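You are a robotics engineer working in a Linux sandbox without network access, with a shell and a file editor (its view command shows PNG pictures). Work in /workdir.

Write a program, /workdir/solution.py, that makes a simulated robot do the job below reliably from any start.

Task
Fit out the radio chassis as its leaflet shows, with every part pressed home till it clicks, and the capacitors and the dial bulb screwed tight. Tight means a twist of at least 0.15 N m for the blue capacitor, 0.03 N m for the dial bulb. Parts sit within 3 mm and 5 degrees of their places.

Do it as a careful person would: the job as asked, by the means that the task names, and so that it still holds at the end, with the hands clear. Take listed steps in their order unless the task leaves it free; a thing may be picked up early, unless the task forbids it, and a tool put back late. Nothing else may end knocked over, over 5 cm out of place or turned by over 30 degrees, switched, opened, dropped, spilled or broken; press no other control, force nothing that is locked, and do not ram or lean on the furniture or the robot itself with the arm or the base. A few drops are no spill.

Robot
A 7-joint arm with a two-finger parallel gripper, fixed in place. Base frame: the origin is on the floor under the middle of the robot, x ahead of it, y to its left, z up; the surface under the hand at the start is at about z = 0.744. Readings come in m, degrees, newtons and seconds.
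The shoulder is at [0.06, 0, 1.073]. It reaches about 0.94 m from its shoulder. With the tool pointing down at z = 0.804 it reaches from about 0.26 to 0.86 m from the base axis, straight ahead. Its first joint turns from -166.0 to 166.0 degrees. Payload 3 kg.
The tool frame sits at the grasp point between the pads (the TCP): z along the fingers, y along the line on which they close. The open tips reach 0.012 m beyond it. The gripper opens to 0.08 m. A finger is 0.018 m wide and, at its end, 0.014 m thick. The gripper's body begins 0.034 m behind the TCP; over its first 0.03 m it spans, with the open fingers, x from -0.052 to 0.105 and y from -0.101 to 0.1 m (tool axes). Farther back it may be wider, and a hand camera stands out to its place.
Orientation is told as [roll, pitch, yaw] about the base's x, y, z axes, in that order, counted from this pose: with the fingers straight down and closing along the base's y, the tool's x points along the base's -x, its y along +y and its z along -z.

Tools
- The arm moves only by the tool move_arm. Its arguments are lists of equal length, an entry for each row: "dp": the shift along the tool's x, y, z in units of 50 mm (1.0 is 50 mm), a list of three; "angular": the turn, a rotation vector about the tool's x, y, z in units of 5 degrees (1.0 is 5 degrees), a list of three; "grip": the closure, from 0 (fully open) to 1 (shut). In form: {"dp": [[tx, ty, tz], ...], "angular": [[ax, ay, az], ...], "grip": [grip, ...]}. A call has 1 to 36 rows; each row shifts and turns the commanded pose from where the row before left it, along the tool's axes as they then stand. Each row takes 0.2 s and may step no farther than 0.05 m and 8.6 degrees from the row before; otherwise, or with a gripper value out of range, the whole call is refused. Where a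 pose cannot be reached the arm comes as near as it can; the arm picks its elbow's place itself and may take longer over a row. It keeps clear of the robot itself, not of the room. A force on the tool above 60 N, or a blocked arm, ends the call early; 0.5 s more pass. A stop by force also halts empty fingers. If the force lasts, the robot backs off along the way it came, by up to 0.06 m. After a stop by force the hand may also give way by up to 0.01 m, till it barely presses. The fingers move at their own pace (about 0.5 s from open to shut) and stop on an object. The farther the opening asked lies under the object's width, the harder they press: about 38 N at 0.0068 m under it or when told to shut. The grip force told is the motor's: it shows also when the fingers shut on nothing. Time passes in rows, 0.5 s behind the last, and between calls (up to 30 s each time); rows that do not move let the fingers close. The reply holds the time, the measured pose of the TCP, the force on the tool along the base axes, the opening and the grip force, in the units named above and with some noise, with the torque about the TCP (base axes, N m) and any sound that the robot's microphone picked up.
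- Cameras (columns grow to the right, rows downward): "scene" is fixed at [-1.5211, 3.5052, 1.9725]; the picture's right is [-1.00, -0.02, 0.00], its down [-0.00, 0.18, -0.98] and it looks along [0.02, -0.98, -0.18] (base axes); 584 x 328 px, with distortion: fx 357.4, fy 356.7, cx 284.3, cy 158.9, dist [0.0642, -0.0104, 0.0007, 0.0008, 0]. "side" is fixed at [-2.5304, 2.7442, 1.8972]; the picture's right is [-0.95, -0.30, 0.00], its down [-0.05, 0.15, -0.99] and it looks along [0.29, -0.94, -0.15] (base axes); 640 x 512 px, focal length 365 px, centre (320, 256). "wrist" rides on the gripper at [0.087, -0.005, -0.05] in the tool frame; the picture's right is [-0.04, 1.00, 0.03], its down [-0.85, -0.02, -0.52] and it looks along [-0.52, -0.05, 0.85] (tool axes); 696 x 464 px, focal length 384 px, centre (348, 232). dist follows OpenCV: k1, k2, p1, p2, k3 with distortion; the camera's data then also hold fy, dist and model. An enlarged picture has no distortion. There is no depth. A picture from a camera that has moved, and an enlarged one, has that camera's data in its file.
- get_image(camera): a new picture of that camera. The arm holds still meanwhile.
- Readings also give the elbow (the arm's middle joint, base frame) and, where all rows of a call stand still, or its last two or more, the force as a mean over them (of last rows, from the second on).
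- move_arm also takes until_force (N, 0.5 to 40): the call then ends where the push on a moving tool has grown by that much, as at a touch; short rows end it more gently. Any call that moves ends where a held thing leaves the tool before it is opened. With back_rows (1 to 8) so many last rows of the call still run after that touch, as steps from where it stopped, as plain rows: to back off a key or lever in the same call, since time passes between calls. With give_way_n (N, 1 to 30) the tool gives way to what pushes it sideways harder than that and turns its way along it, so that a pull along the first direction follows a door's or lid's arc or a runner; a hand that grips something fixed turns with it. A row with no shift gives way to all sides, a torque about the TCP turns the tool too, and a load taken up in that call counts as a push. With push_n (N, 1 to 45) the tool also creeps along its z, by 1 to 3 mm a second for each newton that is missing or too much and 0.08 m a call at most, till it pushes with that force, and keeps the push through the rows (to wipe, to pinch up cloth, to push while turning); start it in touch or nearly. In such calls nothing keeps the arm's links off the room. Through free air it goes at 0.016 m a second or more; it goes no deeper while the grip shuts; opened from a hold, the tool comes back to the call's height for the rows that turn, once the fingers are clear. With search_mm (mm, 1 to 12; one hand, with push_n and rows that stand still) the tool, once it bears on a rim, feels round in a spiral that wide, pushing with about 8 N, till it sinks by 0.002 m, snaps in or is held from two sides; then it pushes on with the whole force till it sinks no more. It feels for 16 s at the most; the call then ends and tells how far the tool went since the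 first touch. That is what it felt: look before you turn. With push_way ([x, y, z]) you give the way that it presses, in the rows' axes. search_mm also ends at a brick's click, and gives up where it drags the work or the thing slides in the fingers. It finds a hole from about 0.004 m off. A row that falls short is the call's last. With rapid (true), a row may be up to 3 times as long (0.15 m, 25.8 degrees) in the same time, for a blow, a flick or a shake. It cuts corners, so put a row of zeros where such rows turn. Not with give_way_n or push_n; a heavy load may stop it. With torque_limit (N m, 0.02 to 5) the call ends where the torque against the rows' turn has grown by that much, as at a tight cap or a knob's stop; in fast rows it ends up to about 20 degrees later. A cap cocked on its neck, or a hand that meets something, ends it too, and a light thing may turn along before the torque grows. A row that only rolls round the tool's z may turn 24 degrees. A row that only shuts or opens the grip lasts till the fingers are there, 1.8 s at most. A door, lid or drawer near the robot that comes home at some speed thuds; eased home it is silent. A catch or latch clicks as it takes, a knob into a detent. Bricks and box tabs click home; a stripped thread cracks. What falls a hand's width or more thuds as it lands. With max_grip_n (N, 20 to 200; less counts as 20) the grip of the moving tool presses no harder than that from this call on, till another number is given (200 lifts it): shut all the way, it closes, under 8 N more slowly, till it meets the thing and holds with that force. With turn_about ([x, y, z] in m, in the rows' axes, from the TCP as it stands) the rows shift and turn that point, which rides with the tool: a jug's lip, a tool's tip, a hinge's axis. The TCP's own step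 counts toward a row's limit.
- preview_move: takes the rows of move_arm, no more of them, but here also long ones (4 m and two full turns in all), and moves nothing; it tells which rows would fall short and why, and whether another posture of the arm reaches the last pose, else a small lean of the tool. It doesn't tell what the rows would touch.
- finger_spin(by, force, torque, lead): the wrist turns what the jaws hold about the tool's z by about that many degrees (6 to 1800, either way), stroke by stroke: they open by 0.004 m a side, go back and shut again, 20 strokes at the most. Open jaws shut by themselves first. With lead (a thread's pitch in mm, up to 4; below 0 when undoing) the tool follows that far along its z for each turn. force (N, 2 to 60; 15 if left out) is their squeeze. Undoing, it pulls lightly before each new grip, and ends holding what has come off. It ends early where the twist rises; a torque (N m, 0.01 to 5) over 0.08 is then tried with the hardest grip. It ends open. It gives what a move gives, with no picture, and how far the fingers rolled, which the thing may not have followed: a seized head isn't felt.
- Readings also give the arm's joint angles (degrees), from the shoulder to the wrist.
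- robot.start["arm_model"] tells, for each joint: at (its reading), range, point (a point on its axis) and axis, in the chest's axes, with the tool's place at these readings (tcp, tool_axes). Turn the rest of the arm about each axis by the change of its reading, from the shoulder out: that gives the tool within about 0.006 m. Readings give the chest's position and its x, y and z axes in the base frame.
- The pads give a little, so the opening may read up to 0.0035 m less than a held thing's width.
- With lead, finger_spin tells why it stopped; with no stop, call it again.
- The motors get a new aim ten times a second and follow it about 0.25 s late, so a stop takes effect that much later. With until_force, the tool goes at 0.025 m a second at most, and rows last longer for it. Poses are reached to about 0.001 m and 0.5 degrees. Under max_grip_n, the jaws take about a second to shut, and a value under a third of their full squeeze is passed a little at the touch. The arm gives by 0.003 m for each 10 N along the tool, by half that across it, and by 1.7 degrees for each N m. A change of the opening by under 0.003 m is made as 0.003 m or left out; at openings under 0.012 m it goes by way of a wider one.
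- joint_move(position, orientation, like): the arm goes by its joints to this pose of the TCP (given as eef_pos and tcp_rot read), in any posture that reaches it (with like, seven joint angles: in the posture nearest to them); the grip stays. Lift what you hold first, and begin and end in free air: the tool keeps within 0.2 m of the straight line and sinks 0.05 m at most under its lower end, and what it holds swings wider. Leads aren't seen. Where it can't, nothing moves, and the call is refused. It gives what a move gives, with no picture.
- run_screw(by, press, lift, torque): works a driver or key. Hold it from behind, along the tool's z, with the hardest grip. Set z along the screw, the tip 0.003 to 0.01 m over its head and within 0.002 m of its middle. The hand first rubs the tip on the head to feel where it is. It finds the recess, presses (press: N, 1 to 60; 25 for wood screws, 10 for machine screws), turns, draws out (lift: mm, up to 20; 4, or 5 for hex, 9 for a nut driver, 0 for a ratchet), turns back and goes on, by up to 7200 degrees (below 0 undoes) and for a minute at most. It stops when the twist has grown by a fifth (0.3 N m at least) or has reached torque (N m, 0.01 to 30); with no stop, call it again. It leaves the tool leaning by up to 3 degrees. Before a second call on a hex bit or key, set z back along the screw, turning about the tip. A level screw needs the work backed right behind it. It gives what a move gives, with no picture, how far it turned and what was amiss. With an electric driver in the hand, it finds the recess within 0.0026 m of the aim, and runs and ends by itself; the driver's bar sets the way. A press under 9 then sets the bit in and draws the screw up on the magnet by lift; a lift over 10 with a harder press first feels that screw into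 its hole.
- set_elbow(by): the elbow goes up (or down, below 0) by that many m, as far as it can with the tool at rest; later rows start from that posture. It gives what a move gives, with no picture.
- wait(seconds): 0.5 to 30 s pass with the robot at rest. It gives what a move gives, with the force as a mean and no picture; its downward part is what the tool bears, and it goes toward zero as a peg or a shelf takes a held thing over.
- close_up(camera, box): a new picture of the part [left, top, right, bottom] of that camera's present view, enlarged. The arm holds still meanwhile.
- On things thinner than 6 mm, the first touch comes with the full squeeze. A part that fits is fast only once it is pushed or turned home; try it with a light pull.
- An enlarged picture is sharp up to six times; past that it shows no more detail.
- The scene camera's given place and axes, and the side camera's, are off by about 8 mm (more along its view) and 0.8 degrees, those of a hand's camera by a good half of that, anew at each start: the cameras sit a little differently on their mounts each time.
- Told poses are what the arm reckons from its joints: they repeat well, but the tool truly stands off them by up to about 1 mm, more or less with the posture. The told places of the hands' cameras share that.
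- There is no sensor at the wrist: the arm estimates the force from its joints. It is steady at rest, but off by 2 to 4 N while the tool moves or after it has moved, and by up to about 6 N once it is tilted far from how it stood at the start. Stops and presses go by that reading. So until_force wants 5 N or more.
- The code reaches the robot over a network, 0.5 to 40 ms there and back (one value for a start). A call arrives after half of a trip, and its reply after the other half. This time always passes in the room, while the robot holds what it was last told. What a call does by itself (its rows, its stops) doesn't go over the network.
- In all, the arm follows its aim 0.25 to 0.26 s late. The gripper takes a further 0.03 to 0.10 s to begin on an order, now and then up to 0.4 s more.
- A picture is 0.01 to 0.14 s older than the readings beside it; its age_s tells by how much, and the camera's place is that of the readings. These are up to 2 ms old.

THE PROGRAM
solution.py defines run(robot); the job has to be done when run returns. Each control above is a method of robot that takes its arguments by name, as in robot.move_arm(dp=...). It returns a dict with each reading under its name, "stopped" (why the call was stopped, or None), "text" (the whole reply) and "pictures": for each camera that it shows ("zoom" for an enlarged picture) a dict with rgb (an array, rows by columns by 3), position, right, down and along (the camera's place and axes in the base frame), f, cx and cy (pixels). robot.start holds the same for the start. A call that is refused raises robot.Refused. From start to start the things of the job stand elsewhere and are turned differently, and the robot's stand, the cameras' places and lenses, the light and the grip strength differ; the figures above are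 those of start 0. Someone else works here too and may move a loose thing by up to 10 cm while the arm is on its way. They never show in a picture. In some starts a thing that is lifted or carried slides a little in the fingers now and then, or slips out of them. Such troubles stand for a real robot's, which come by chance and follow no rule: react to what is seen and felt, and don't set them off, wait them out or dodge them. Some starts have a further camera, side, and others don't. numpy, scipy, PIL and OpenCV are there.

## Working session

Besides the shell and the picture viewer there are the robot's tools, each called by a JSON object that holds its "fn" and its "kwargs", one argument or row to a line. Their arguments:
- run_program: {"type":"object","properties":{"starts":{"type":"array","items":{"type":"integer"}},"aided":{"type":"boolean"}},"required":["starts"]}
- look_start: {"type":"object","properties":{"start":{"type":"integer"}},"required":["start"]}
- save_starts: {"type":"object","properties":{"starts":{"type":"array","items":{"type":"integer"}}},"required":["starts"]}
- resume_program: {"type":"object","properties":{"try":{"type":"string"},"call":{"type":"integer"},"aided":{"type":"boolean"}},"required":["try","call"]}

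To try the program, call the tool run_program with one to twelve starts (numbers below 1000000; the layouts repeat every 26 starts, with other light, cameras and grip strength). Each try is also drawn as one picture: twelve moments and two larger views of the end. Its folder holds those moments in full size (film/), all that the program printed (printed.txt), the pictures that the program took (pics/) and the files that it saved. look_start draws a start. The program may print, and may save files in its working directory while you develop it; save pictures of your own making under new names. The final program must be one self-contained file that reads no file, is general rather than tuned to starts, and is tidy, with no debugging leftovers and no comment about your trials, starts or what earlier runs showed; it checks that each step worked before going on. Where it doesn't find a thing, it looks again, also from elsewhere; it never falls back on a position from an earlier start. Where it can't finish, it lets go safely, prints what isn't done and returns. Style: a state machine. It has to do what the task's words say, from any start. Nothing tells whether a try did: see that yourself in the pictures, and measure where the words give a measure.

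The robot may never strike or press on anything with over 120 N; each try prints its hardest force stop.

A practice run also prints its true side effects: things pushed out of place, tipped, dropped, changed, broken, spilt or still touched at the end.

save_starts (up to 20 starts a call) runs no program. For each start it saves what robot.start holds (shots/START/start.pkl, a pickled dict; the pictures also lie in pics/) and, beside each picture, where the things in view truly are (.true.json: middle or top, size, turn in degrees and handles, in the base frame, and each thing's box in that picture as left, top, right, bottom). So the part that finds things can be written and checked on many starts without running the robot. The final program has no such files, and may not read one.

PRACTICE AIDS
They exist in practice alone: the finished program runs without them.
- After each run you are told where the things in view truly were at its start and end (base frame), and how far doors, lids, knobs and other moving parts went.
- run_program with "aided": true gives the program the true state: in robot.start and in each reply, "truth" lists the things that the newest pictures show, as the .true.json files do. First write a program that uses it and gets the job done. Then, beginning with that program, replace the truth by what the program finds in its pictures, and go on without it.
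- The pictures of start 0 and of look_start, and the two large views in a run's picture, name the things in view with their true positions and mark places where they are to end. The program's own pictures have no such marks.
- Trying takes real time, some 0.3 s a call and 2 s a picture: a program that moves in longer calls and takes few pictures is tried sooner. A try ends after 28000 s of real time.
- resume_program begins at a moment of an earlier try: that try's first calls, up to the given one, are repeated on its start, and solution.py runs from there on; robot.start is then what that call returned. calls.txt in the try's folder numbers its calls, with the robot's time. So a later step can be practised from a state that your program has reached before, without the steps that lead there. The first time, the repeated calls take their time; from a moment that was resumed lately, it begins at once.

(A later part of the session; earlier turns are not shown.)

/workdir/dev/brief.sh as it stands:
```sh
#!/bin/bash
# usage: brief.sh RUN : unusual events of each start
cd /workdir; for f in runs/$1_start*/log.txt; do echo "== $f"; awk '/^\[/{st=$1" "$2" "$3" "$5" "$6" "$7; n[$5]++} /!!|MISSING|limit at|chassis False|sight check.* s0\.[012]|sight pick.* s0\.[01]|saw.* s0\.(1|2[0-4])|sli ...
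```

{"fn": "run_program", "kwargs": {
  "starts": [109,122,117,114,120,121],
  "aided": true
}}

```text
start 109: the program ran to its end; ended at 1792 s after 1134 calls; force stops 0; side effects: none; picture: runs/040_start109/film.png
truly, at the start (base frame, m): radio chassis middle [0.415, 0.207, 0.787], turned 6.0 degrees; gold valve middle [0.543, 0.531, 0.753], turned 4.0 degrees; small glass valve middle [0.721, 0.34, 0.746], turned -92.0 degrees; screening can middle [0.391, -0.011, 0.752], turned 53.0 degrees; screening can middle [0.68, 0.106, 0.752], turned 95.0 degrees; screening can middle [0.401, 0.069, 0.752], turned -170.0 degrees; copper coil middle [0.65, 0.18, 0.752], turned 9.0 degrees; blue capacitor middle [0.879, -0.058, 0.75], turned -3.0 degrees; blue capacitor middle [0.602, 0.065, 0.75], turned -39.0 degrees; dial bulb middle [0.659, -0.147, 0.743], turned -41.0 degrees; white fuse middle [0.668, -0.052, 0.765], turned 104.0 degrees; black aerial rod middle [0.719, -0.039, 0.765], turned 104.0 degrees; parts holder middle [0.615, -0.066, 0.752], turned -76.0 degrees
truly, at the end (base frame, m): radio chassis middle [0.415, 0.206, 0.787], turned 6.0 degrees; red valve middle [0.396, 0.268, 0.826], turned -89.0 degrees; grey valve middle [0.453, 0.274, 0.826], turned -119.0 degrees; gold valve middle [0.42, 0.207, 0.826], turned 61.0 degrees; small glass valve middle [0.546, 0.156, 0.813], turned -72.0 degrees; small glass valve middle [0.421, 0.143, 0.813], turned -26.0 degrees; screening can middle [0.421, 0.144, 0.814], turned -172.0 degrees; screening can middle [0.546, 0.156, 0.814], turned -54.0 degrees; copper coil middle [0.358, 0.137, 0.815], turned -31.0 degrees; copper coil middle [0.484, 0.15, 0.815], turned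 -17.0 degrees; blue capacitor middle [0.542, 0.219, 0.819], turned 110.0 degrees; blue capacitor middle [0.481, 0.213, 0.819], turned -139.0 degrees; dial bulb middle [0.361, 0.201, 0.8], turned 62.0 degrees; white fuse middle [0.3, 0.195, 0.797], turned 6.0 degrees; black aerial rod middle [0.305, 0.259, 0.837], turned -174.0 degrees; parts holder middle [0.615, -0.066, 0.752], turned -76.0 degrees
press: the part does not click
press: the part does not click
All parts are fitted.

start 122: the program ran to its end; ended at 1937 s after 1219 calls; force stops 0; side effects: none; picture: runs/040_start122/film.png
truly, at the start (base frame, m): radio chassis middle [0.479, -0.117, 0.78], turned 161.0 degrees; red valve middle [0.473, 0.069, 0.746], turned 156.0 degrees; grey valve middle [0.794, 0.167, 0.746], turned -19.0 degrees; gold valve middle [0.521, 0.155, 0.746], turned -177.0 degrees; small glass valve middle [0.605, 0.186, 0.74], turned 125.0 degrees; small glass valve middle [0.783, -0.071, 0.74], turned 18.0 degrees; small glass valve middle [0.798, -0.202, 0.74], turned 102.0 degrees; screening can middle [0.408, -0.393, 0.746], turned -166.0 degrees; screening can middle [0.736, -0.156, 0.746], turned 2.0 degrees; screening can middle [0.331, -0.395, 0.746], turned -90.0 degrees; copper coil middle [0.714, -0.228, 0.746], turned 4.0 degrees; copper coil middle [0.729, -0.084, 0.746], turned -108.0 degrees; blue capacitor middle [0.736, -0.309, 0.744], turned -107.0 degrees; blue capacitor middle [0.591, -0.544, 0.744], turned -5.0 degrees; dial bulb middle [0.683, -0.308, 0.737], turned 57.0 degrees; white fuse middle [0.702, -0.44, 0.758], turned 83.0 degrees
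truly, at the end (base frame, m): radio chassis middle [0.478, -0.117, 0.78], turned 161.0 degrees; red valve middle [0.469, -0.179, 0.819], turned -108.0 degrees; grey valve middle [0.415, -0.161, 0.82], turned -105.0 degrees; gold valve middle [0.474, -0.115, 0.819], turned -109.0 degrees; small glass valve middle [0.498, -0.058, 0.806], turned -88.0 degrees; small glass valve middle [0.616, -0.098, 0.806], turned -90.0 degrees; screening can middle [0.616, -0.098, 0.807], turned -13.0 degrees; screening can middle [0.498, -0.058, 0.807], turned -7.0 degrees; screening can middle [0.38, -0.018, 0.807], turned 86.0 degrees; copper coil middle [0.439, -0.038, 0.808], turned -38.0 degrees; copper coil middle [0.557, -0.078, 0.808], turned -57.0 degrees; dial bulb middle [0.529, -0.134, 0.794], turned -126.0 degrees; white fuse middle [0.587, -0.154, 0.79], turned -19.0 degrees; black aerial rod middle [0.555, -0.209, 0.83], turned -19.0 degrees; valve holder middle [0.67, 0.092, 0.738], turned -93.0 degrees; letter e block middle [0.55, 0.258, 0.741], turned -111.0 degrees
grey valve: it is not seen between the fingers
insert: stopped in row 10: the held thing left the tool; the commanded pose is now the measured one
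press: the part does not click
press: the part does not click
All parts are fitted.

start 117: the program ran to its end; ended at 1965 s after 1279 calls; force stops 2, the hardest at 164 N; side effects: none; picture: runs/040_start117/film.png
truly, at the start (base frame, m): radio chassis middle [0.578, 0.038, 0.793], turned -3.0 degrees; red valve middle [0.459, 0.268, 0.76], turned -115.0 degrees; grey valve middle [0.557, 0.32, 0.76], turned -166.0 degrees; gold valve middle [0.479, 0.346, 0.76], turned 142.0 degrees; small glass valve middle [0.535, 0.205, 0.78], turned 159.0 degrees; small glass valve middle [0.442, 0.196, 0.754], turned -132.0 degrees; small glass valve middle [0.767, 0.169, 0.754], turned 29.0 degrees; screening can middle [0.701, -0.127, 0.76], turned -167.0 degrees; screening can middle [0.842, -0.107, 0.76], turned 141.0 degrees; copper coil middle [0.776, 0.394, 0.76], turned -44.0 degrees; copper coil middle [0.83, 0.321, 0.76], turned -51.0 degrees; black aerial rod middle [0.806, -0.199, 0.772], turned 112.0 degrees; letter e block middle [0.476, 0.407, 0.757], turned -96.0 degrees; letter l block middle [0.457, 0.464, 0.756], turned -92.0 degrees; letter s block middle [0.568, 0.45, 0.757], turned -105.0 degrees; letter b block middle [0.616, 0.403, 0.756], turned -59.0 degrees
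truly, at the end (base frame, m): radio chassis middle [0.582, 0.03, 0.793], turned 0.0 degrees; red valve middle [0.572, 0.09, 0.83], turned -165.0 degrees; grey valve middle [0.625, 0.089, 0.83], turned 167.0 degrees; gold valve middle [0.586, 0.03, 0.83], turned -57.0 degrees; small glass valve middle [0.462, -0.029, 0.818], turned -154.0 degrees; screening can middle [0.462, -0.029, 0.819], turned 8.0 degrees; screening can middle [0.581, -0.03, 0.819], turned -13.0 degrees; copper coil middle [0.522, -0.029, 0.819], turned -14.0 degrees; copper coil middle [0.641, -0.03, 0.819], turned -71.0 degrees; blue capacitor middle [0.645, 0.03, 0.823], turned -21.0 degrees; dial bulb middle [0.531, 0.031, 0.805], turned -25.0 degrees; white fuse middle [0.473, 0.031, 0.802], turned 0.0 degrees; black aerial rod middle [0.484, 0.091, 0.84], turned 180.0 degrees; parts holder middle [0.712, -0.237, 0.759], turned -68.0 degrees; valve holder middle [0.628, 0.253, 0.752], turned -78.0 degrees
pick: stopped in row 3: the held thing left the tool; the commanded pose is now the measured one
grey valve: it is not seen between the fingers
press: the part does not click
press: the part does not click
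press: the part does not click
All parts are fitted.

start 114: the program ran to its end; ended at 1898 s after 1178 calls; force stops 0; side effects: none; picture: runs/040_start114/film.png
truly, at the start (base frame, m): radio chassis middle [0.605, 0.08, 0.783], turned -82.0 degrees; red valve middle [0.451, 0.107, 0.75], turned -114.0 degrees; grey valve middle [0.464, 0.397, 0.75], turned -107.0 degrees; gold valve middle [0.449, 0.169, 0.75], turned -178.0 degrees; small glass valve middle [0.451, 0.269, 0.744], turned 112.0 degrees; small glass valve middle [0.507, 0.425, 0.744], turned -4.0 degrees; small glass valve middle [0.416, 0.408, 0.744], turned -179.0 degrees; screening can middle [0.77, -0.055, 0.75], turned -52.0 degrees; screening can middle [0.753, 0.106, 0.75], turned -173.0 degrees; copper coil middle [0.579, 0.425, 0.75], turned 178.0 degrees; copper coil middle [0.74, 0.23, 0.75], turned -146.0 degrees; letter e block middle [0.498, 0.52, 0.745], turned -61.0 degrees; letter l block middle [0.436, 0.578, 0.746], turned -106.0 degrees; letter b block middle [0.566, 0.519, 0.746], turned -76.0 degrees; valve holder middle [0.611, 0.334, 0.742], turned -86.0 degrees; letter s block middle [0.561, 0.596, 0.746], turned -42.0 degrees
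truly, at the end (base frame, m): radio chassis middle [0.605, 0.078, 0.783], turned -82.0 degrees; gold valve middle [0.606, 0.074, 0.821], turned -84.0 degrees; small glass valve middle [0.546, 0.07, 0.808], turned 14.0 degrees; small glass valve middle [0.529, 0.19, 0.808], turned -26.0 degrees; screening can middle [0.528, 0.19, 0.809], turned 9.0 degrees; screening can middle [0.545, 0.07, 0.809], turned -9.0 degrees; copper coil middle [0.537, 0.13, 0.81], turned 34.0 degrees; copper coil middle [0.553, 0.01, 0.81], turned -73.0 degrees; dial bulb middle [0.598, 0.13, 0.796], turned -128.0 degrees; white fuse middle [0.59, 0.189, 0.793], turned 98.0 degrees; black aerial rod middle [0.651, 0.185, 0.831], turned 98.0 degrees; valve holder middle [0.611, 0.334, 0.742], turned -86.0 degrees; red locking wedge middle [0.651, 0.471, 0.751], turned -68.0 degrees; radio leaflet middle [0.907, 0.099, 0.867], turned -86.0 degrees; letter b block middle [0.566, 0.519, 0.746], turned -76.0 degrees; letter e block middle [0.498, 0.52, 0.745], turned -61.0 degrees
capacitor: it is not seen between the fingers
pick: the arm fell short
press: the part does not click
All parts are fitted.

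start 120: the program ran to its end; ended at 1910 s after 1209 calls; force stops 1, the hardest at 60 N; side effects: none; picture: runs/040_start120/film.png
truly, at the start (base frame, m): radio chassis middle [0.666, -0.034, 0.786], turned -90.0 degrees; red valve middle [0.505, 0.313, 0.752], turned -78.0 degrees; grey valve middle [0.531, 0.015, 0.753], turned 54.0 degrees; gold valve middle [0.825, 0.32, 0.752], turned -60.0 degrees; screening can middle [0.67, -0.395, 0.752], turned 111.0 degrees; screening can middle [0.542, -0.275, 0.752], turned -91.0 degrees; screening can middle [0.842, -0.102, 0.752], turned -62.0 degrees; copper coil middle [0.481, 0.093, 0.752], turned -175.0 degrees; copper coil middle [0.857, 0.263, 0.752], turned -11.0 degrees; blue capacitor middle [0.526, -0.187, 0.75], turned 62.0 degrees; blue capacitor middle [0.47, -0.352, 0.75], turned 174.0 degrees; dial bulb middle [0.493, -0.091, 0.743], turned 55.0 degrees; white fuse middle [0.78, -0.279, 0.764], turned 85.0 degrees; black aerial rod middle [0.831, -0.283, 0.764], turned 85.0 degrees
truly, at the end (base frame, m): radio chassis middle [0.666, -0.036, 0.786], turned -91.0 degrees; red valve middle [0.727, -0.025, 0.825], turned -116.0 degrees; grey valve middle [0.727, -0.081, 0.825], turned -48.0 degrees; gold valve middle [0.666, -0.041, 0.825], turned -53.0 degrees; small glass valve middle [0.605, 0.088, 0.812], turned -115.0 degrees; small glass valve middle [0.604, -0.035, 0.812], turned -108.0 degrees; screening can middle [0.605, 0.088, 0.813], turned -163.0 degrees; screening can middle [0.604, -0.036, 0.813], turned -20.0 degrees; copper coil middle [0.605, 0.026, 0.814], turned -133.0 degrees; copper coil middle [0.604, -0.097, 0.814], turned -91.0 degrees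; blue capacitor middle [0.665, -0.161, 0.818], turned 157.0 degrees; blue capacitor middle [0.665, -0.102, 0.818], turned -167.0 degrees; dial bulb middle [0.666, 0.017, 0.799], turned -144.0 degrees; white fuse middle [0.667, 0.077, 0.796], turned -91.0 degrees; black aerial rod middle [0.728, 0.064, 0.835], turned 90.0 degrees; valve holder middle [0.705, 0.25, 0.744], turned 89.0 degrees
press: the part does not click
press: the part does not click
press: the part does not click
press: the part does not click
All parts are fitted.

start 121: the program ran to its end; ended at 1953 s after 1258 calls; force stops 0; side effects: none; picture: runs/040_start121/film.png
truly, at the start (base frame, m): radio chassis middle [0.593, 0.17, 0.783], turned -96.0 degrees; red valve middle [0.762, 0.29, 0.749], turned -75.0 degrees; grey valve middle [0.58, 0.505, 0.749], turned -22.0 degrees; gold valve middle [0.462, 0.466, 0.749], turned -84.0 degrees; small glass valve middle [0.477, 0.515, 0.743], turned 130.0 degrees; small glass valve middle [0.434, 0.328, 0.743], turned -96.0 degrees; small glass valve middle [0.714, 0.389, 0.77], turned -90.0 degrees; screening can middle [0.752, 0.028, 0.749], turned 139.0 degrees; copper coil middle [0.437, 0.14, 0.748], turned -125.0 degrees; copper coil middle [0.755, 0.177, 0.748], turned 168.0 degrees; blue capacitor middle [0.409, 0.02, 0.747], turned -113.0 degrees; blue capacitor middle [0.758, -0.196, 0.747], turned 58.0 degrees; dial bulb middle [0.434, -0.104, 0.74], turned -2.0 degrees; white fuse middle [0.662, -0.089, 0.761], turned 82.0 degrees; black aerial rod middle [0.713, -0.096, 0.761], turned 82.0 degrees; valve holder middle [0.655, 0.416, 0.741], turned -88.0 degrees
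truly, at the end (base frame, m): radio chassis middle [0.592, 0.169, 0.783], turned -96.0 degrees; gold valve middle [0.592, 0.164, 0.822], turned -97.0 degrees; small glass valve middle [0.531, 0.176, 0.809], turned -56.0 degrees; small glass valve middle [0.544, 0.299, 0.809], turned 174.0 degrees; screening can middle [0.544, 0.299, 0.81], turned -77.0 degrees; screening can middle [0.531, 0.176, 0.81], turned -55.0 degrees; screening can middle [0.517, 0.053, 0.81], turned 130.0 degrees; copper coil middle [0.524, 0.114, 0.811], turned 31.0 degrees; copper coil middle [0.537, 0.238, 0.811], turned -42.0 degrees; dial bulb middle [0.598, 0.222, 0.796], turned 2.0 degrees; white fuse middle [0.604, 0.284, 0.793], turned 84.0 degrees; black aerial rod middle [0.665, 0.264, 0.832], turned 84.0 degrees; valve holder middle [0.655, 0.416, 0.741], turned -88.0 degrees; letter b block middle [0.652, 0.557, 0.745], turned -88.0 degrees; letter e block middle [0.523, 0.593, 0.745], turned -77.0 degrees; red locking wedge middle [0.72, 0.554, 0.75], turned -74.0 degrees
pick: stopped in row 4: the held thing left the tool; the commanded pose is now the measured one
pick: stopped in row 5: the held thing left the tool; the commanded pose is now the measured one
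set_down: stopped in row 9: the held thing left the tool; the commanded pose is now the measured one
pick: stopped in row 4: the held thing left the tool; the commanded pose is now the measured one
press: the part does not click
All parts are fitted.
```

```bash
cd /workdir; dev/brief.sh 040 230 | head -120
```

```text
== runs/040_start109/log.txt
[1481s #919 p178 PRESS screening can | !! SETBACK the part does not click [0.295 0.131 0.84 ] [ 47. -4. -15. 163. -14. 46. -9.]
[1615s #1012 p193 PRESS screening can | !! SETBACK the part does not click [0.546 0.156 0.84 ] [ 36. 18. -17. 136. 11. 27. -54.]
[1792s #1134 p213 cpu65] END 267 []
SET_DOWN:21 READ:1 RECOVER:2 INSPECT:37 SCREW:3 PICK:37 CHECK:16 END:1 INSERT:19 OVERLOOK:1 SURVEY:1 FINISH:1 PRESS:15 
== runs/040_start114/log.txt
[495s #268 p68 PICK capacitor | sight pick capacitor s0.01 tilt 90 (true 90) err [-17.9 -63.6 -0.9] off [ 0.3 0.3 -0. ]
[510s #279 p71 PICK capacitor | !! SETBACK the arm fell short [0.454 0.027 0.907] [ 20. -10. -11. 160. -82. 33. -209.]
[1639s #1005 p194 PRESS screening can | !! SETBACK the part does not click [0.529 0.19 0.834] [ 26. 18. -4. 136. 3. 26. -113.]
[1898s #1178 p223 cpu68] END 275 []
SET_DOWN:23 READ:1 RECOVER:2 INSPECT:41 SCREW:3 PICK:41 CHECK:16 END:1 INSERT:17 OVERLOOK:1 SURVEY:1 FINISH:1 PRESS:14 
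== runs/040_start117/log.txt
[770s #408 p94 PICK gold valve | !! SETBACK stopped in row 3: the held thing left the tool [0.501 0.359 0.793] [27. 46. 12. 92. -4. 75. 11.]
[879s #493 p111 PICK grey valve | sight pick grey valve s0.00 tilt 87 (true 86) err [99.4 24.6 -0. ] off [-0. -0.3 -0. ]
[885s #497 p112 INSPECT grey valve | MISSING {'grey valve': 1}
[1016s #593 p131 INSPECT red valve | MISSING {'glass valve': 1}
[1669s #1069 p215 PRESS screening can | #1076 move_arm {} [463.1 -28.9 842.3] F [-4.0, 0.2, 5.1]  w 0.0296 | stopped in row 2: the force on the tool passed its limit at 164 N (the readings are from after the stop)
[1669s #1069 p215 PRESS screening can | !! SETBACK the part does not click [ 0.463 -0.029 0.844] [ 30. 5. -33. 155. 8. 22. -133.]
[1697s #1090 p217 PRESS screening can | #1094 move_arm {'until_force': 7} [582.2 -29.6 842.3] F [-1.4, 1.9, -0.8]  w 0.0294 | stopped in row 2: the force on the tool passed its limit at 60 N (the readings are from after the stop)
[1697s #1090 p217 PRESS screening can | !! SETBACK the part does not click [ 0.582 -0.03 0.842] [ 25. 21. -27. 132. 18. 31. -139.]
[1825s #1182 p232 PRESS screening can | !! SETBACK the part does not click [ 0.462 -0.028 0.842] [ 2. 4. -6. 156. 1. 20. -128.]
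[1965s #1279 p248 cpu75] END 295 []
SET_DOWN:22 READ:1 RECOVER:4 INSPECT:42 SCREW:3 PICK:40 SEARCH:3 CHECK:16 END:1 INSERT:19 OVERLOOK:1 SURVEY:1 FINISH:1 PRESS:16 
== runs/040_start120/log.txt
[173s #136 p43 SET_DOWN dial bulb | held dial bulb s0.69 tilt 5 (true 3) err [3.9 0.2 0.8] | prior [ 1.5 0.5 -2.7] slid 5.5
[190s #147 p45 INSPECT dial bulb | saw dial bulb s0.23 tilt 0 (true 0) err [ 1.1 -1.5 -0.2]
[412s #255 p66 SET_DOWN capacitor | held capacitor s0.66 tilt 4 (true 1) err [-1.3 1. 3.1] | prior [-2.9 1.6 0.1] slid 4.6
[599s #333 p80 SET_DOWN capacitor | held capacitor s0.70 tilt 2 (true 1) err [-1.8 0.3 2.1] | prior [-2.7 0.5 -0.4] slid 3.6
[615s #341 p81 INSPECT capacitor | saw capacitor s0.24 tilt 0 (true 0) err [-0.5 0.3 0.2]
[805s #412 p94 INSERT gold valve | held gold valve s0.73 tilt 1 (true 0) err [-0.1 1.3 1.2] | prior [ 0.5 1.4 -5.7] slid 6.9
[996s #541 p117 INSPECT red valve | saw red valve s0.24 tilt 0 (true 0) err [ 0.2 -0.7 -0.8]
[1017s #556 p120 INSERT red valve | held red valve s0.64 tilt 1 (true 0) err [-0.1 -0.3 0.2] | prior [-0.3 0.2 -4.3] slid 5.1
[1107s #621 p131 INSPECT glass valve | saw glass valve s0.24 tilt 0 (true 0) err [-0.1 -0.9 -0.8]
[1212s #696 p144 INSPECT glass valve | saw glass valve s0.22 tilt 0 (true 0) err [ 0.4 -0.2 -0.7]
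[1325s #774 p157 INSPECT glass valve | saw glass valve s0.21 tilt 0 (true 0) err [-0.7 -0.6 -0.7]
[1449s #867 p173 INSERT coil | held coil s0.68 tilt 3 (true 0) err [-0.1 0.1 1.7] | prior [1.4 0.3 0.2] slid 3.7
[1554s #943 p186 INSERT coil | held coil s0.58 tilt 6 (true 0) err [-0.5 0.1 3.8] | prior [1.8 0.3 0.4] slid 6.3
[1570s #957 p189 PRESS coil | !! SETBACK the part does not click [ 0.603 -0.095 0.841] [-10. 23. 1. 125. -8. 35. -46.]
[1581s #965 p189 INSERT coil | held coil s0.74 tilt 6 (true 11) err [0.4 0.7 2.5] | prior [-2.3 0.5 4.6] slid 6.5
[1620s #997 p196 SET_DOWN screening can | held screening can s0.62 tilt 4 (true 1) err [-0.7 0.8 2.1] | prior [-0.6 0.4 -2.1] slid 5.7
[1673s #1034 p203 PRESS screening can | !! SETBACK the part does not click [0.604 0.088 0.838] [ 5. 22. 4. 127. -4. 30. -22.]
[1695s #1051 p205 PRESS screening can | #1057 move_arm {'push_n': 45} [604.2 -34.5 837.5] F [-3.2, 0.0, 1.3]  w 0.0304 |  / stopped in row 4: the force on the tool passed its limit at 60 N (the readings are from after the stop)
[1695s #1051 p205 PRESS screening can | !! SETBACK the part does not click [ 0.604 -0.035 0.838] [ -4. 22. 0. 129. 0. 29. -37.]
[1797s #1125 p217 PRESS screening can | !! SETBACK the part does not click [0.604 0.088 0.838] [ 2. 22. 7. 127. -5. 30. -21.]
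[1910s #1209 p230 cpu78] END 287 []
SET_DOWN:21 READ:1 RECOVER:4 INSPECT:38 SCREW:3 PICK:37 CHECK:16 END:1 INSERT:20 OVERLOOK:1 SURVEY:1 FINISH:1 PRESS:17 
== runs/040_start121/log.txt
[432s #267 p64 PICK capacitor | !! SETBACK stopped in row 4: the held thing left the tool [0.354 0.398 0.834] [ 42. 17. 11. 138. -7. 25. -77.]
[957s #533 p112 INSERT grey valve | held grey valve s0.78 tilt 0 (true 0) err [0.5 0.6 0.7] | prior [ 0.5 0.7 -3.9] slid 4.5
[1318s #796 p159 PICK coil | !! SETBACK stopped in row 5: the held thing left the tool [0.745 0.18 0.796] [ -2. 51. 20. 85. -21. 47. -142.]
[1500s #930 p183 SET_DOWN coil | !! SETBACK stopped in row 9: the held thing left the tool [0.413 0.474 0.848] [ 21. 39. 23. 104. 35. 63. -25.]
[1527s #952 p189 PICK coil | !! SETBACK stopped in row 4: the held thing left the tool [0.372 0.498 0.79 ] [ 56. 35. 10. 118. -84. 47. -39.]
[1695s #1077 p213 PRESS screening can | !! SETBACK the part does not click [0.545 0.299 0.835] [ 37. 25. -6. 123. 4. 32. -114.]
[1953s #1258 p242 cpu67] END 254 []
SET_DOWN:24 READ:1 RECOVER:5 INSPECT:43 SCREW:3 PICK:43 SEARCH:4 CHECK:16 END:1 INSERT:17 OVERLOOK:1 SURVEY:1 FINISH:1 PRESS:14 
== runs/040_start122/log.txt
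[520s #322 p76 INSERT capacitor | held capacitor s0.69 tilt 0 (true 0) err [-0.6 1. 0.1] | prior [ -0.6 0.6 -13.2] slid 13.4
[888s #453 p99 INSERT gold valve | held gold valve s0.70 tilt 1 (true 0) err [-1. 0.5 1. ] | prior [ 0.1 0.3 -2.2] slid 3.6
[916s #477 p104 PICK grey valve | sight pick grey valve s0.00 tilt 87 (true 86) err [-86.7 28.5 -0.6] off [ 0.3 -0.6 0. ]
[920s #481 p105 INSPECT grey valve | MISSING {'grey valve': 1}
[1158s #655 p138 INSPECT glass valve | saw glass valve s0.22 tilt 0 (true 0) err [-1.2 1.1 0.5]
[1260s #731 p151 INSPECT glass valve | saw glass valve s0.23 tilt 0 (true 0) err [-1.3 1. 0.5]
[1566s #951 p190 INSERT coil | !! SETBACK stopped in row 10: the held thing left the tool [0.463 0.055 0.856] [ 11. 2. -3. 155. -1. 23. -64.]
[1685s #1046 p209 PRESS screening can | !! SETBACK the part does not click [ 0.617 -0.097 0.833] [ -17. 25. 7. 124. -6. 31. -109.]
[1709s #1063 p211 PRESS screening can | !! SETBACK the part does not click [ 0.498 -0.058 0.833] [ -16. 11. 8. 148. -4. 21. -108.]
[1937s #1219 p237 cpu63] END 292 []
SET_DOWN:22 READ:1 RECOVER:3 INSPECT:41 SCREW:3 PICK:40 SEARCH:2 CHECK:16 END:1 INSERT:19 OVERLOOK:1 SURVEY:1 FINISH:1 PRESS:15 
```

```bash
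cd /workdir && grep -n -i "above\|60 N\|force on the tool [a-z]* [a-z0-9]* " runs/040_start117/log.txt runs/040_start120/log.txt | cut -c1-400 | head -20
```

```text
runs/040_start117/log.txt:473:      #1076 move_arm {} [463.1 -28.9 842.3] F [-4.0, 0.2, 5.1] T [0.16, 0.14, 0.18] w 0.0296 | stopped in row 2: the force on the tool passed its limit at 164 N (the readings are from after the stop); the commanded pose is now the measured one
runs/040_start117/log.txt:486:      #1094 move_arm {'until_force': 7} [582.2 -29.6 842.3] F [-1.4, 1.9, -0.8] T [-0.2, -0.2, 0.15] w 0.0294 | stopped in row 2: the force on the tool passed its limit at 60 N (the readings are from after the stop); the commanded pose is now the measured one
runs/040_start120/log.txt:490:      #1057 move_arm {'push_n': 45} [604.2 -34.5 837.5] F [-3.2, 0.0, 1.3] T [-0.45, 0.04, -0.18] w 0.0304 | mean force: [-2.36, 3.1, 44.65] / stopped in row 4: the force on the tool passed its limit at 60 N (the readings are from after the stop); the commanded pose is now the measured one
```

```bash
cd /workdir && sed -n 455,540p runs/040_start117/log.txt | cut -c1-260; grep -n -A14 "^\[1695s" runs/040_start120/log.txt | cut -c1-260 | head -30
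```

```text
   grasp screening can use0 c0.7 skew-0 lean90 roll-0 at [ 0. -0. 25.] w29.5 open44 xyz [ 0.491 -0.157  0.777]
[1640s #1051 p212 cpu69] PICK screening can
   sight pick screening can s0.82 tilt 0 (true 0) err [ 1.  -0.6  0.5] off [ 0.1  0.  -0.1]
      #1058 move_arm {} [ 491.  -156.6  802. ] F [0.5, -0.1, 0.3] T [0.09, -0.02, 0.25] w 0.0296 | mean force: [0.4, -0.07, 0.37]
[1652s #1059 p213 cpu69] INSERT screening can
   held screening can s0.85 tilt 0 (true 1) err [-0.1 -0.4 -0. ] | prior  [ 0.   0.1 -0.7] slid 0.3
   chassis True moved [ 0.4 -0.2  0.2] -0.04 err [ 0.9 -0.3]
   held screening can s0.83 tilt 0 (true 0) err [-0.2 -0.3 -0.8] | prior  [-0.1 -0.4 -0.6] slid 0.1
   chassis True moved [-0.   0.5 -0. ] -0.03 err [0.9 0.1]
      #1069 move_arm {'until_force': 7} [462.9 -28.5 846.9] F [-1.0, 1.4, -0.1] T [-0.04, -0.19, 0.15] w 0.0296 | stopped in row 16: UF
   short 2.3 aside [0.3 0.1]
[1669s #1069 p215 cpu70] PRESS screening can
      #1070 move_arm {'push_n': 10} [462.9 -28.4 846.8] F [-2.0, 1.8, 8.6] T [-0.1, -0.03, 0.15] w 0.0296 | mean force: [-2.31, 1.81, 9.87]
      #1071 move_arm {'push_n': 18} [463.6 -28.  846.7] F [-2.3, 2.9, 20.4] T [-0.19, 0.07, 0.12] w 0.0296 | mean force: [-3.06, 2.77, 18.25]
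      #1072 move_arm {'push_n': 26} [464.2 -28.  845.6] F [-1.7, 2.6, 25.9] T [-0.28, 0.14, -0.02] w 0.0296 | mean force: [-2.15, 2.59, 24.86]
      #1073 move_arm {'push_n': 34} [464.5 -28.  845.4] F [-3.8, 3.3, 33.9] T [-0.22, 0.22, 0.12] w 0.0296 | mean force: [-3.55, 3.23, 33.86]
      #1074 move_arm {'push_n': 42} [464.5 -28.  845.4] F [-3.4, 4.2, 40.5] T [-0.29, 0.33, 0.05] w 0.0296 | mean force: [-3.89, 4.14, 41.85]
      #1075 move_arm {'push_n': 45} [464.6 -28.  845.4] F [-4.7, 5.0, 46.7] T [-0.33, 0.41, 0.08] w 0.0296 | mean force: [-4.69, 4.81, 45.98]
      #1076 move_arm {} [463.1 -28.9 842.3] F [-4.0, 0.2, 5.1] T [0.16, 0.14, 0.18] w 0.0296 | stopped in row 2: the force on the tool passed its limit at 164 N (the readings are from after the stop); the commanded pose is now the measured one
   !! SETBACK the part does not click [ 0.463 -0.029  0.844] [  30.    5.  -33.  155.    8.   22. -133.]
[1678s #1077 p215 cpu70] RECOVER screening can
[1681s #1079 p215 cpu70] INSERT screening can
   held screening can s0.78 tilt 0 (true 1) err [ 0.3 -0.7 -0.1] | prior  [ 0.8 -0.8  2.1] slid 2.1
   chassis True moved [-0.1 -0.4  0.1] 0.11 err [ 0.8 -0.2]
   held screening can s0.75 tilt 0 (true 1) err [ 0.5 -0.7 -0.3] | prior  [ 0.8 -0.7 -0.4] slid 0.2
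   chassis True moved [-0.1  0.5 -0.3] -0.08 err [0.8 0.3]
   short 0.0 aside [ 0.1 -0.1]
[1697s #1090 p217 cpu70] PRESS screening can
      #1091 move_arm {'push_n': 10} [582.1 -30.  842.3] F [-2.7, 1.0, 9.1] T [-0.1, -0.03, 0.34] w 0.0296 | mean force: [-3.86, 1.02, 9.72]
      #1092 move_arm {'push_n': 18} [582.3 -29.8 842.3] F [-6.3, 2.0, 19.7] T [-0.18, 0.17, 0.33] w 0.0296 | mean force: [-5.32, 1.38, 17.87]
      #1093 move_arm {'push_n': 26} [582.3 -29.7 842.3] F [-5.8, 1.7, 27.9] T [-0.25, 0.3, 0.36] w 0.0296 | mean force: [-6.01, 1.68, 26.59]
      #1094 move_arm {'until_force': 7} [582.2 -29.6 842.3] F [-1.4, 1.9, -0.8] T [-0.2, -0.2, 0.15] w 0.0294 | stopped in row 2: the force on the tool passed its limit at 60 N (the readings are from after the stop); the commanded pose is now the measured one
   !! SETBACK the part does not click [ 0.582 -0.03   0.842] [  25.   21.  -27.  132.   18.   31. -139.]
[1701s #1094 p217 cpu70] RECOVER screening can
[1704s #1096 p217 cpu70] INSERT screening can
   held screening can s0.79 tilt 0 (true 1) err [-0.5 -0.7  0.1] | prior  [-0.9 -0.5 -0. ] slid 0.2
   chassis True moved [-0.5 -0.4  0. ] 0.04 err [ 0.3 -0.1]
   held screening can s0.74 tilt 0 (true 1) err [ 0.2 -0.6 -0.5] | prior  [ 0.7 -0.4 -0.2] slid 0.3
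   chassis True moved [0.2 0.1 0.1] -0.08 err [ 0.5 -0.1]
   short 0.6 aside [0.4 0.2]
[1721s #1107 p219 cpu70] PRESS screening can
      #1108 move_arm {'push_n': 10} [701.1 -30.7 841.9] F [2.2, 2.1, 7.6] T [-0.09, 0.28, 0.38] w 0.0294 | mean force: [-0.98, 3.29, 8.06] / heard: snap
[1726s #1111 p219 cpu70] CHECK screening can
   chassis True moved [-0.   0.1  0. ] 0.04 err [0.5 0. ]
   sight check screening can s0.68 tilt 0 (true 0) err [ 0.5  0.5 -0.4] off [ 0.1  0.3 -0.4]
[1727s #1113 p220 cpu70] INSPECT screening can
   saw screening can s0.80 tilt 90 (true 90) err [ 0.5  0.4 -0.2]
   grasp screening can use2 c8.9 skew0 lean10 roll0 at [18.  0.  6.] w29.5 open44 xyz [ 0.842 -0.107  0.76 ]
[1735s #1120 p222 cpu71] PICK screening can
   sight pick screening can s0.77 tilt 90 (true 90) err [-0.   0.2 -0.4] off [-0.5 -0.1 -0.2]
      #1127 move_arm {} [828.  -95.4 763.4] F [-0.9, 2.2, 0.3] T [-0.16, 0.1, 0.24] w 0.0294 | mean force: [-0.71, 2.49, 0.17]
[1745s #1128 p223 cpu71] SET_DOWN screening can
      #1132 move_arm {'until_force': 7} [ 520.7 -364.6  763.5] F [-1.3, 2.1, -0.3] T [-0.15, -0.08, 0.37] w 0.0294 | stopped in row 13: UF
[1757s #1134 p223 cpu71] INSPECT screening can
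   saw screening can s0.77 tilt 90 (true 90) err [ 0.8 -0.5  0.2]
   grasp screening can use1 c2.7 skew0 lean45 roll-0 at [10. -0. 16.] w29.5 open44 xyz [ 0.502 -0.367  0.76 ]
[1765s #1141 p225 cpu72] PICK screening can
   sight pick screening can s0.73 tilt 90 (true 90) err [ 0.9 -0.6 -0. ] off [ 0.  -0.1 -0.2]
      #1148 move_arm {} [ 519.6 -362.   764.5] F [-0.1, -0.3, -2.2] T [0.05, -0.09, 0.31] w 0.0294 | mean force: [-0.09, -0.39, -2.1]
[1775s #1149 p226 cpu72] SET_DOWN screening can
   held screening can s0.69 tilt 0 (true 1) err [ 0.1  0.  -0.5] | prior  [-0.2 -0.2 -1.1] slid 0.7
      #1155 move_arm {'until_force': 7} [ 472.2 -227.1  795. ] F [0.2, 2.7, 1.4] T [0.04, -0.11, 0.09] w 0.0294 | stopped in row 13: UF
[1788s #1157 p227 cpu72] INSPECT screening can
   saw screening can s0.66 tilt 0 (true 0) err [ 0.7 -0.1  0.5]
   grasp screening can use0 c0.6 skew-0 lean90 roll-0 at [-0.  0. 25.] w29.5 open44 xyz [ 0.474 -0.222  0.776]
[1799s #1164 p229 cpu72] PICK screening can
   sight pick screening can s0.77 tilt 0 (true 0) err [ 0.7 -0.   0.7] off [-0.1  0.1  0.2]
      #1171 move_arm {} [ 474.8 -222.2  801.3] F [0.7, 1.6, 0.6] T [-0.13, 0.04, 0.2] w 0.0294 | mean force: [0.63, 1.7, 0.81]
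[1809s #1172 p230 cpu72] INSERT screening can
   held screening can s0.81 tilt 0 (true 0) err [ 0.1 -0.4 -0.5] | prior  [-0.1 -0.4 -0.8] slid 0.3
   chassis True moved [ 0.5 -0.1  0.1] -0.01 err [ 1.  -0.1]
   held screening can s0.77 tilt 0 (true 0) err [-0.1 -0.6 -0.6] | prior  [-0.3 -0.9 -0.3] slid 0.4
   chassis True moved [-0.5  0.1  0.1] -0.03 err [0.5 0.1]
   short -0.1 aside [-0.   0.2]
[1825s #1182 p232 cpu73] PRESS screening can
      #1183 move_arm {'push_n': 10} [462.  -27.7 843.6] F [-1.1, 1.8, 8.9] T [-0.05, 0.07, 0.24] w 0.0292 | mean force: [-0.99, 1.85, 8.99]
      #1184 move_arm {'push_n': 18} [462.5 -27.7 842.7] F [-2.0, 2.2, 18.4] T [-0.06, -0.05, 0.22] w 0.0292 | mean force: [-2.06, 2.0, 17.38]
      #1185 move_arm {'push_n': 26} [462.5 -27.7 842.7] F [-4.8, 2.6, 26.7] T [-0.08, 0.09, 0.14] w 0.0292 | mean force: [-4.34, 2.43, 25.49]
      #1186 move_arm {'until_force': 7} [462.3 -27.7 842.4] F [-1.1, 0.5, -0.3] T [0.14, -0.02, 0.15] w 0.0292 | stopped in row 2: UF
   !! SETBACK the part does not click [ 0.462 -0.028  0.842] [   2.    4.   -6.  156.    1.   20. -128.]
[1830s #1186 p232 cpu73] RECOVER screening can
[1833s #1188 p232 cpu73] INSERT screening can
   held screening can s0.80 tilt 0 (true 0) err [ 0.1 -0.5 -0.3] | prior  [ 0.2 -0.5  0.5] slid 0.8
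   chassis True moved [ 0.2 -0.1 -0.1] 0.12 err [ 0.7 -0.1]
   held screening can s0.80 tilt 0 (true 0) err [ 0.4 -0.4  0.2] | prior  [ 0.4 -0.4  0.3] slid 0.1
   chassis True moved [-0.   0.  -0.1] -0.04 err [ 0.6 -0. ]
484:[1695s #1051 p205 cpu74] PRESS screening can
485-      #1052 move_arm {'push_n': 10} [602.4 -35.2 840.9] F [-2.5, 1.0, 10.0] T [-0.53, 0.08, -0.18] w 0.0301 | mean force: [-2.5, 1.02, 9.32]
486-      #1053 move_arm {'push_n': 18} [602.3 -35.2 840.9] F [-2.4, 1.9, 18.1] T [-0.49, 0.18, -0.2] w 0.0301 | mean force: [-2.47, 1.47, 17.14]
487-      #1054 move_arm {'push_n': 26} [602.6 -34.9 840.8] F [-2.6, 2.2, 26.5] T [-0.51, 0.35, -0.12] w 0.0301 | mean force: [-2.76, 2.02, 25.22]
488-      #1055 move_arm {'push_n': 34} [603.7 -34.8 840.8] F [-3.1, 2.1, 33.9] T [-0.37, 0.43, -0.26] w 0.0301 | mean force: [-3.98, 2.34, 33.34]
489-      #1056 move_arm {'push_n': 42} [604.1 -34.4 840.8] F [-1.6, 3.2, 42.2] T [-0.33, 0.52, -0.24] w 0.0301 | mean force: [-2.58, 3.16, 41.11]
490-      #1057 move_arm {'push_n': 45} [604.2 -34.5 837.5] F [-3.2, 0.0, 1.3] T [-0.45, 0.04, -0.18] w 0.0304 | mean force: [-2.36, 3.1, 44.65] / stopped in row 4: the force on the tool passed its limit at 60 N (the readings are from after the stop); the comm
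491-   !! SETBACK the part does not click [ 0.604 -0.035  0.838] [ -4.  22.   0. 129.   0.  29. -37.]
492-[1703s #1057 p205 cpu74] RECOVER screening can
493-[1706s #1059 p205 cpu74] INSERT screening can
494-   held screening can s0.53 tilt 1 (true 1) err [0.8 0.  1.3] | prior  [0.5 0.2 1.8] slid 1.2
495-   chassis True moved [ 1.   0.4 -0.1] 0.14 err [-1.8  0.2]
496-   held screening can s0.69 tilt 0 (true 0) err [1.5 0.2 1.5] | prior  [1.5 0.2 1.7] slid 0.1
497-   chassis True moved [-0.2  0.1  0.1] -0.0 err [-2.1  0.2]
498-   short 0.0 aside [ 1.1 -0.3]
```

```bash
cd /workdir && cat dev/cans.py; for r in 033 034 035 038 040; do python3 dev/cans.py $r 2>&1 | head -50; done | cut -c1-200 | head -150
```

```text
import sys,re,glob
# per can: seat xy, [short at touch], force:short ... * snap
for f in sum((sorted(glob.glob(f'/workdir/runs/{a}*/log.txt')) for a in sys.argv[1:]),[]):
    B=re.split(r'\n(?=\[)',open(f).read()); o=''; 
    for a,b in zip(B,B[1:]):
        if 'CHECK screening' in b.split('\n')[0]: o+='\n    '
        if 'PRESS screening' not in b.split('\n')[0]: continue
        sh=float(re.findall(r'short (\S+) aside',a)[-1]); m=re.findall(r'move_arm \{.*?\} \[(.*?)\]',a)
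        P=[(k,np,l) for l in b.split('\n') for k,np in re.findall(r"push_n': (\d+)\} \[(.*?)\]",l)]
        z0=float((m[-1] if m else P[0][1]).split()[2]); xy=(m[-1] if m else P[0][1]).split()[:2]
        o+=' |%d,%d [%.1f%s]'%(float(xy[0]),float(xy[1]),sh,'' if m else '?')+'*'*('snap' in a)+''.join(' %s:%.1f'%(k,sh+float(p.split()[2])-z0)+'*'*('snap' in l)+'!'*('limit at' in l) for k,p,l in P if int(k)>18 or 'snap' in l)
    print(f.split('/')[3],o.rstrip())
033_start19  |568,292 [0.6?] 18:-0.1*
     |561,167 [2.8] 26:2.7 |551,45 [0.7] 26:-0.2*
     |559,168 [1.0] 18:-0.2*
033_start2  |270,584 [-0.4?] 26:-0.6 |350,488 [-0.5?] 26:-0.6 |429,392 [1.3] 26:-0.2*
     |270,583 [0.7] 18:-0.4*
     |350,488 [1.0] 18:-0.3*
033_start3  |367,523 [-0.9?] 26:-0.9 |437,421 [1.2?] 26:0.0*
     |505,319 [-0.4] 26:-0.6 |367,523 [0.8] 26:0.3 34:-0.7*
     |507,319 [0.8] 26:-0.8*
033_start5  |295,130 [2.5] 26:-0.6 |421,142 [1.3] 18:-0.3*
     |545,155 [2.1] 26:2.1
034_start56  |467,-550 [2.9] 26:2.2 |546,-451 [-0.4?] 26:-0.2 |626,-355 [0.9?] 26:0.7 34:0.6 42:-0.4*
     |467,-550 [10.5] 26:0.2 |548,-452 [-0.6?] 26:-0.8 34:-0.9 42:-1.5 45:-1.5 |468,-549 [0.6?] 26:0.5 34:0.4 42:-0.6*
     |547,-452 [0.7?] 26:0.6 34:0.0 42:-0.9*
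034_start57  |296,132 [-0.1] 26:-0.5 |421,140 [0.1] 26:-1.1 |545,151 [-1.1] 26:-1.3 34:-1.5 42:-1.5 45:-1.6 |296,131 [-0.7] 26:-0.8 34:-0.9 42:-0.9 45:-1.0 |421,138 [0.8] 26:-0.1 34:-0.8*
     |544,153 [-0.7?] 26:-1.7 |293,129 [0.8] 26:-0.7*
     |545,153 [0.5] 26:-0.4 34:-1.5*
034_start58  |541,161 [0.4] 26:0.2 |565,41 [-0.1] 26:-0.2 |589,-79 [1.2] 26:-0.2*
     |541,161 [1.3] 18:-0.2*
     |566,41 [1.1] 18:0.0*
034_start62  |528,192 [2.5] 26:-0.4 |544,73 [0.6] 10:-0.4*
     |560,-47 [0.9] 10:-0.5*
     |527,193 [1.0] 10:-0.1*
034_start63  |502,307 [-0.0?] 26:-0.1 |525,182 [1.2] 26:-0.3*
     |548,57 [0.9] 26:-0.5*
     |502,308 [0.9] 26:-0.5*
034_start64  |528,-180 [-0.0?] 26:0.2 |466,-288 [1.0] 26:0.8 |403,-396 [0.0] 26:-0.2 34:-0.3 42:-0.3 45:-0.4 |528,-180 [0.1?] 26:0.0 34:0.0 42:-0.2 45:-0.4 |466,-288 [1.5] 26:1.2 34:1.1 42:0.0*
     |403,-396 [-0.2] 26:-0.4 |528,-180 [1.8] 26:1.4 34:0.4*
     |403,-395 [1.4] 26:1.1 34:1.1 42:0.1*
035_start59  |680,-255 [-0.3?] 26:-0.4 |701,-135 [1.0?] 18:-0.2*
     |721,-16 [-0.4?] 26:-0.5 |680,-254 [1.2] 26:0.8 34:-0.4*
     |720,-16 [0.9?] 26:-0.3*
035_start66 
035_start67  |515,64 [0.6?] 10:0.6*
     |530,-53 [0.9] 18:-1.0*
     |544,-170 [0.9?] 10:0.9*
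035_start68  |602,89 [-1.0?] 26:-1.2 |603,-33 [-0.4?] 26:-0.5 |603,-156 [0.9?] 18:-0.2*
     |602,89 [0.6] 18:-0.8*
     |602,-33 [0.5] 26:-0.7*
035_start69  |543,300 [-0.4?] 26:-0.4 |529,177 [0.5] 26:-0.8*
     |516,54 [0.8] 18:-0.5*
     |544,301 [11.2] 18:-0.2*
035_start70 
038_start44  |616,-98 [-0.5?] 26:-0.5 |498,-58 [0.1] 26:-0.6 |381,-18 [1.1] 10:-0.6*
     |617,-100 [1.0?] 26:0.9 34:0.8 42:0.0*
     |498,-58 [0.7] 26:0.5 34:0.4 42:-5.0*
038_start83  |295,132 [0.2] 26:-0.2 |421,140 [1.3] 26:0.3 |546,152 [-0.3?] 26:-0.7 34:-0.9 42:-1.0 45:-1.1 |296,128 [-0.3] 26:-0.4 34:-0.5 42:-0.5 45:-0.6 |422,140 [0.8] 26:0.4 34:0.1 42:-0.9*
     |545,154 [-0.6?] 26:-0.9 |297,129 [1.3] 26:-0.1 |547,152 [0.3] 26:0.1 34:-0.3 42:-0.6 45:-0.5 |296,129 [-0.0] 26:-0.2 34:-0.4 42:-1.4*
     |546,154 [0.5?] 26:0.2 34:0.2 42:-0.7*
038_start85  |683,-253 [-0.6?] 26:-0.6 |704,-135 [0.6?] 26:0.4 |723,-16 [-0.5?] 26:-0.7 34:-1.3 42:-2.1 45:-2.1 |682,-254 [2.4] 26:2.2 34:2.1 42:-0.4 45:-0.4 |703,-135 [0.7?] 26:0.4 34:0.3 42:-0.5*
     |723,-17 [1.8] 26:-1.6 |682,-254 [0.6?] 26:0.5 34:0.2 42:-0.9*
     |723,-16 [0.6] 26:0.2 34:-1.3 42:-2.4*
038_start91 
038_start92  |554,117 [-0.1] 26:-0.6 |520,-3 [-0.4] 26:-0.7 |489,-123 [0.6] 10:-0.6*
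     |553,117 [0.6?] 10:0.6*
     |521,-2 [-0.2]*
038_start96  |615,-98 [2.2] 26:-1.0 |498,-58 [9.9] 26:-0.6 |379,-18 [1.3] 10:-0.2*
     |615,-97 [0.9] 26:-0.5*
     |498,-58 [0.9] 18:-0.8*
040_start109  |295,130 [-0.8] 26:-0.9 |420,144 [-0.0?] 10:0.0*
     |545,156 [-0.1?] 26:-0.2 |295,131 [0.1] 10:-0.9*
     |546,157 [0.8] 18:-0.7*
040_start114  |529,189 [-0.2?] 26:-0.2 |546,69 [0.5?] 10:0.5*
     |562,-50 [0.0]*
     |528,190 [1.1] 10:-0.2*
040_start117  |462,-28 [2.3] 26:1.0 34:0.8 42:0.8 45:0.8 |582,-30 [0.0?] 26:0.0 |701,-30 [0.6?] 10:0.6*
     |462,-27 [-0.1?] 26:-1.0 |581,-29 [-0.5]*
     |462,-29 [0.6] 10:-0.8*
040_start120  |603,87 [-0.2?] 26:-0.3 |602,-35 [2.3] 26:2.2 34:2.2 42:2.2 45:-1.1! |602,-158 [0.0?] 26:-0.9*
     |604,87 [-0.0?] 26:-0.6 |602,-36 [-0.4] 26:-0.6 34:-1.1 42:-2.0*
     |604,87 [1.4] 26:-0.2*
040_start121  |544,299 [-0.1?] 26:-0.1 |531,176 [1.2] 18:-0.1*
     |518,53 [1.0?] 18:0.0*
     |543,298 [1.1] 18:-0.1*
040_start122  |617,-97 [2.2] 26:-0.6 |498,-58 [-0.4?] 26:-0.5 |381,-17 [0.3] 10:-0.6*
     |616,-96 [0.8?] 26:0.6 34:-0.4*
     |498,-57 [1.4] 18:-0.2*
```

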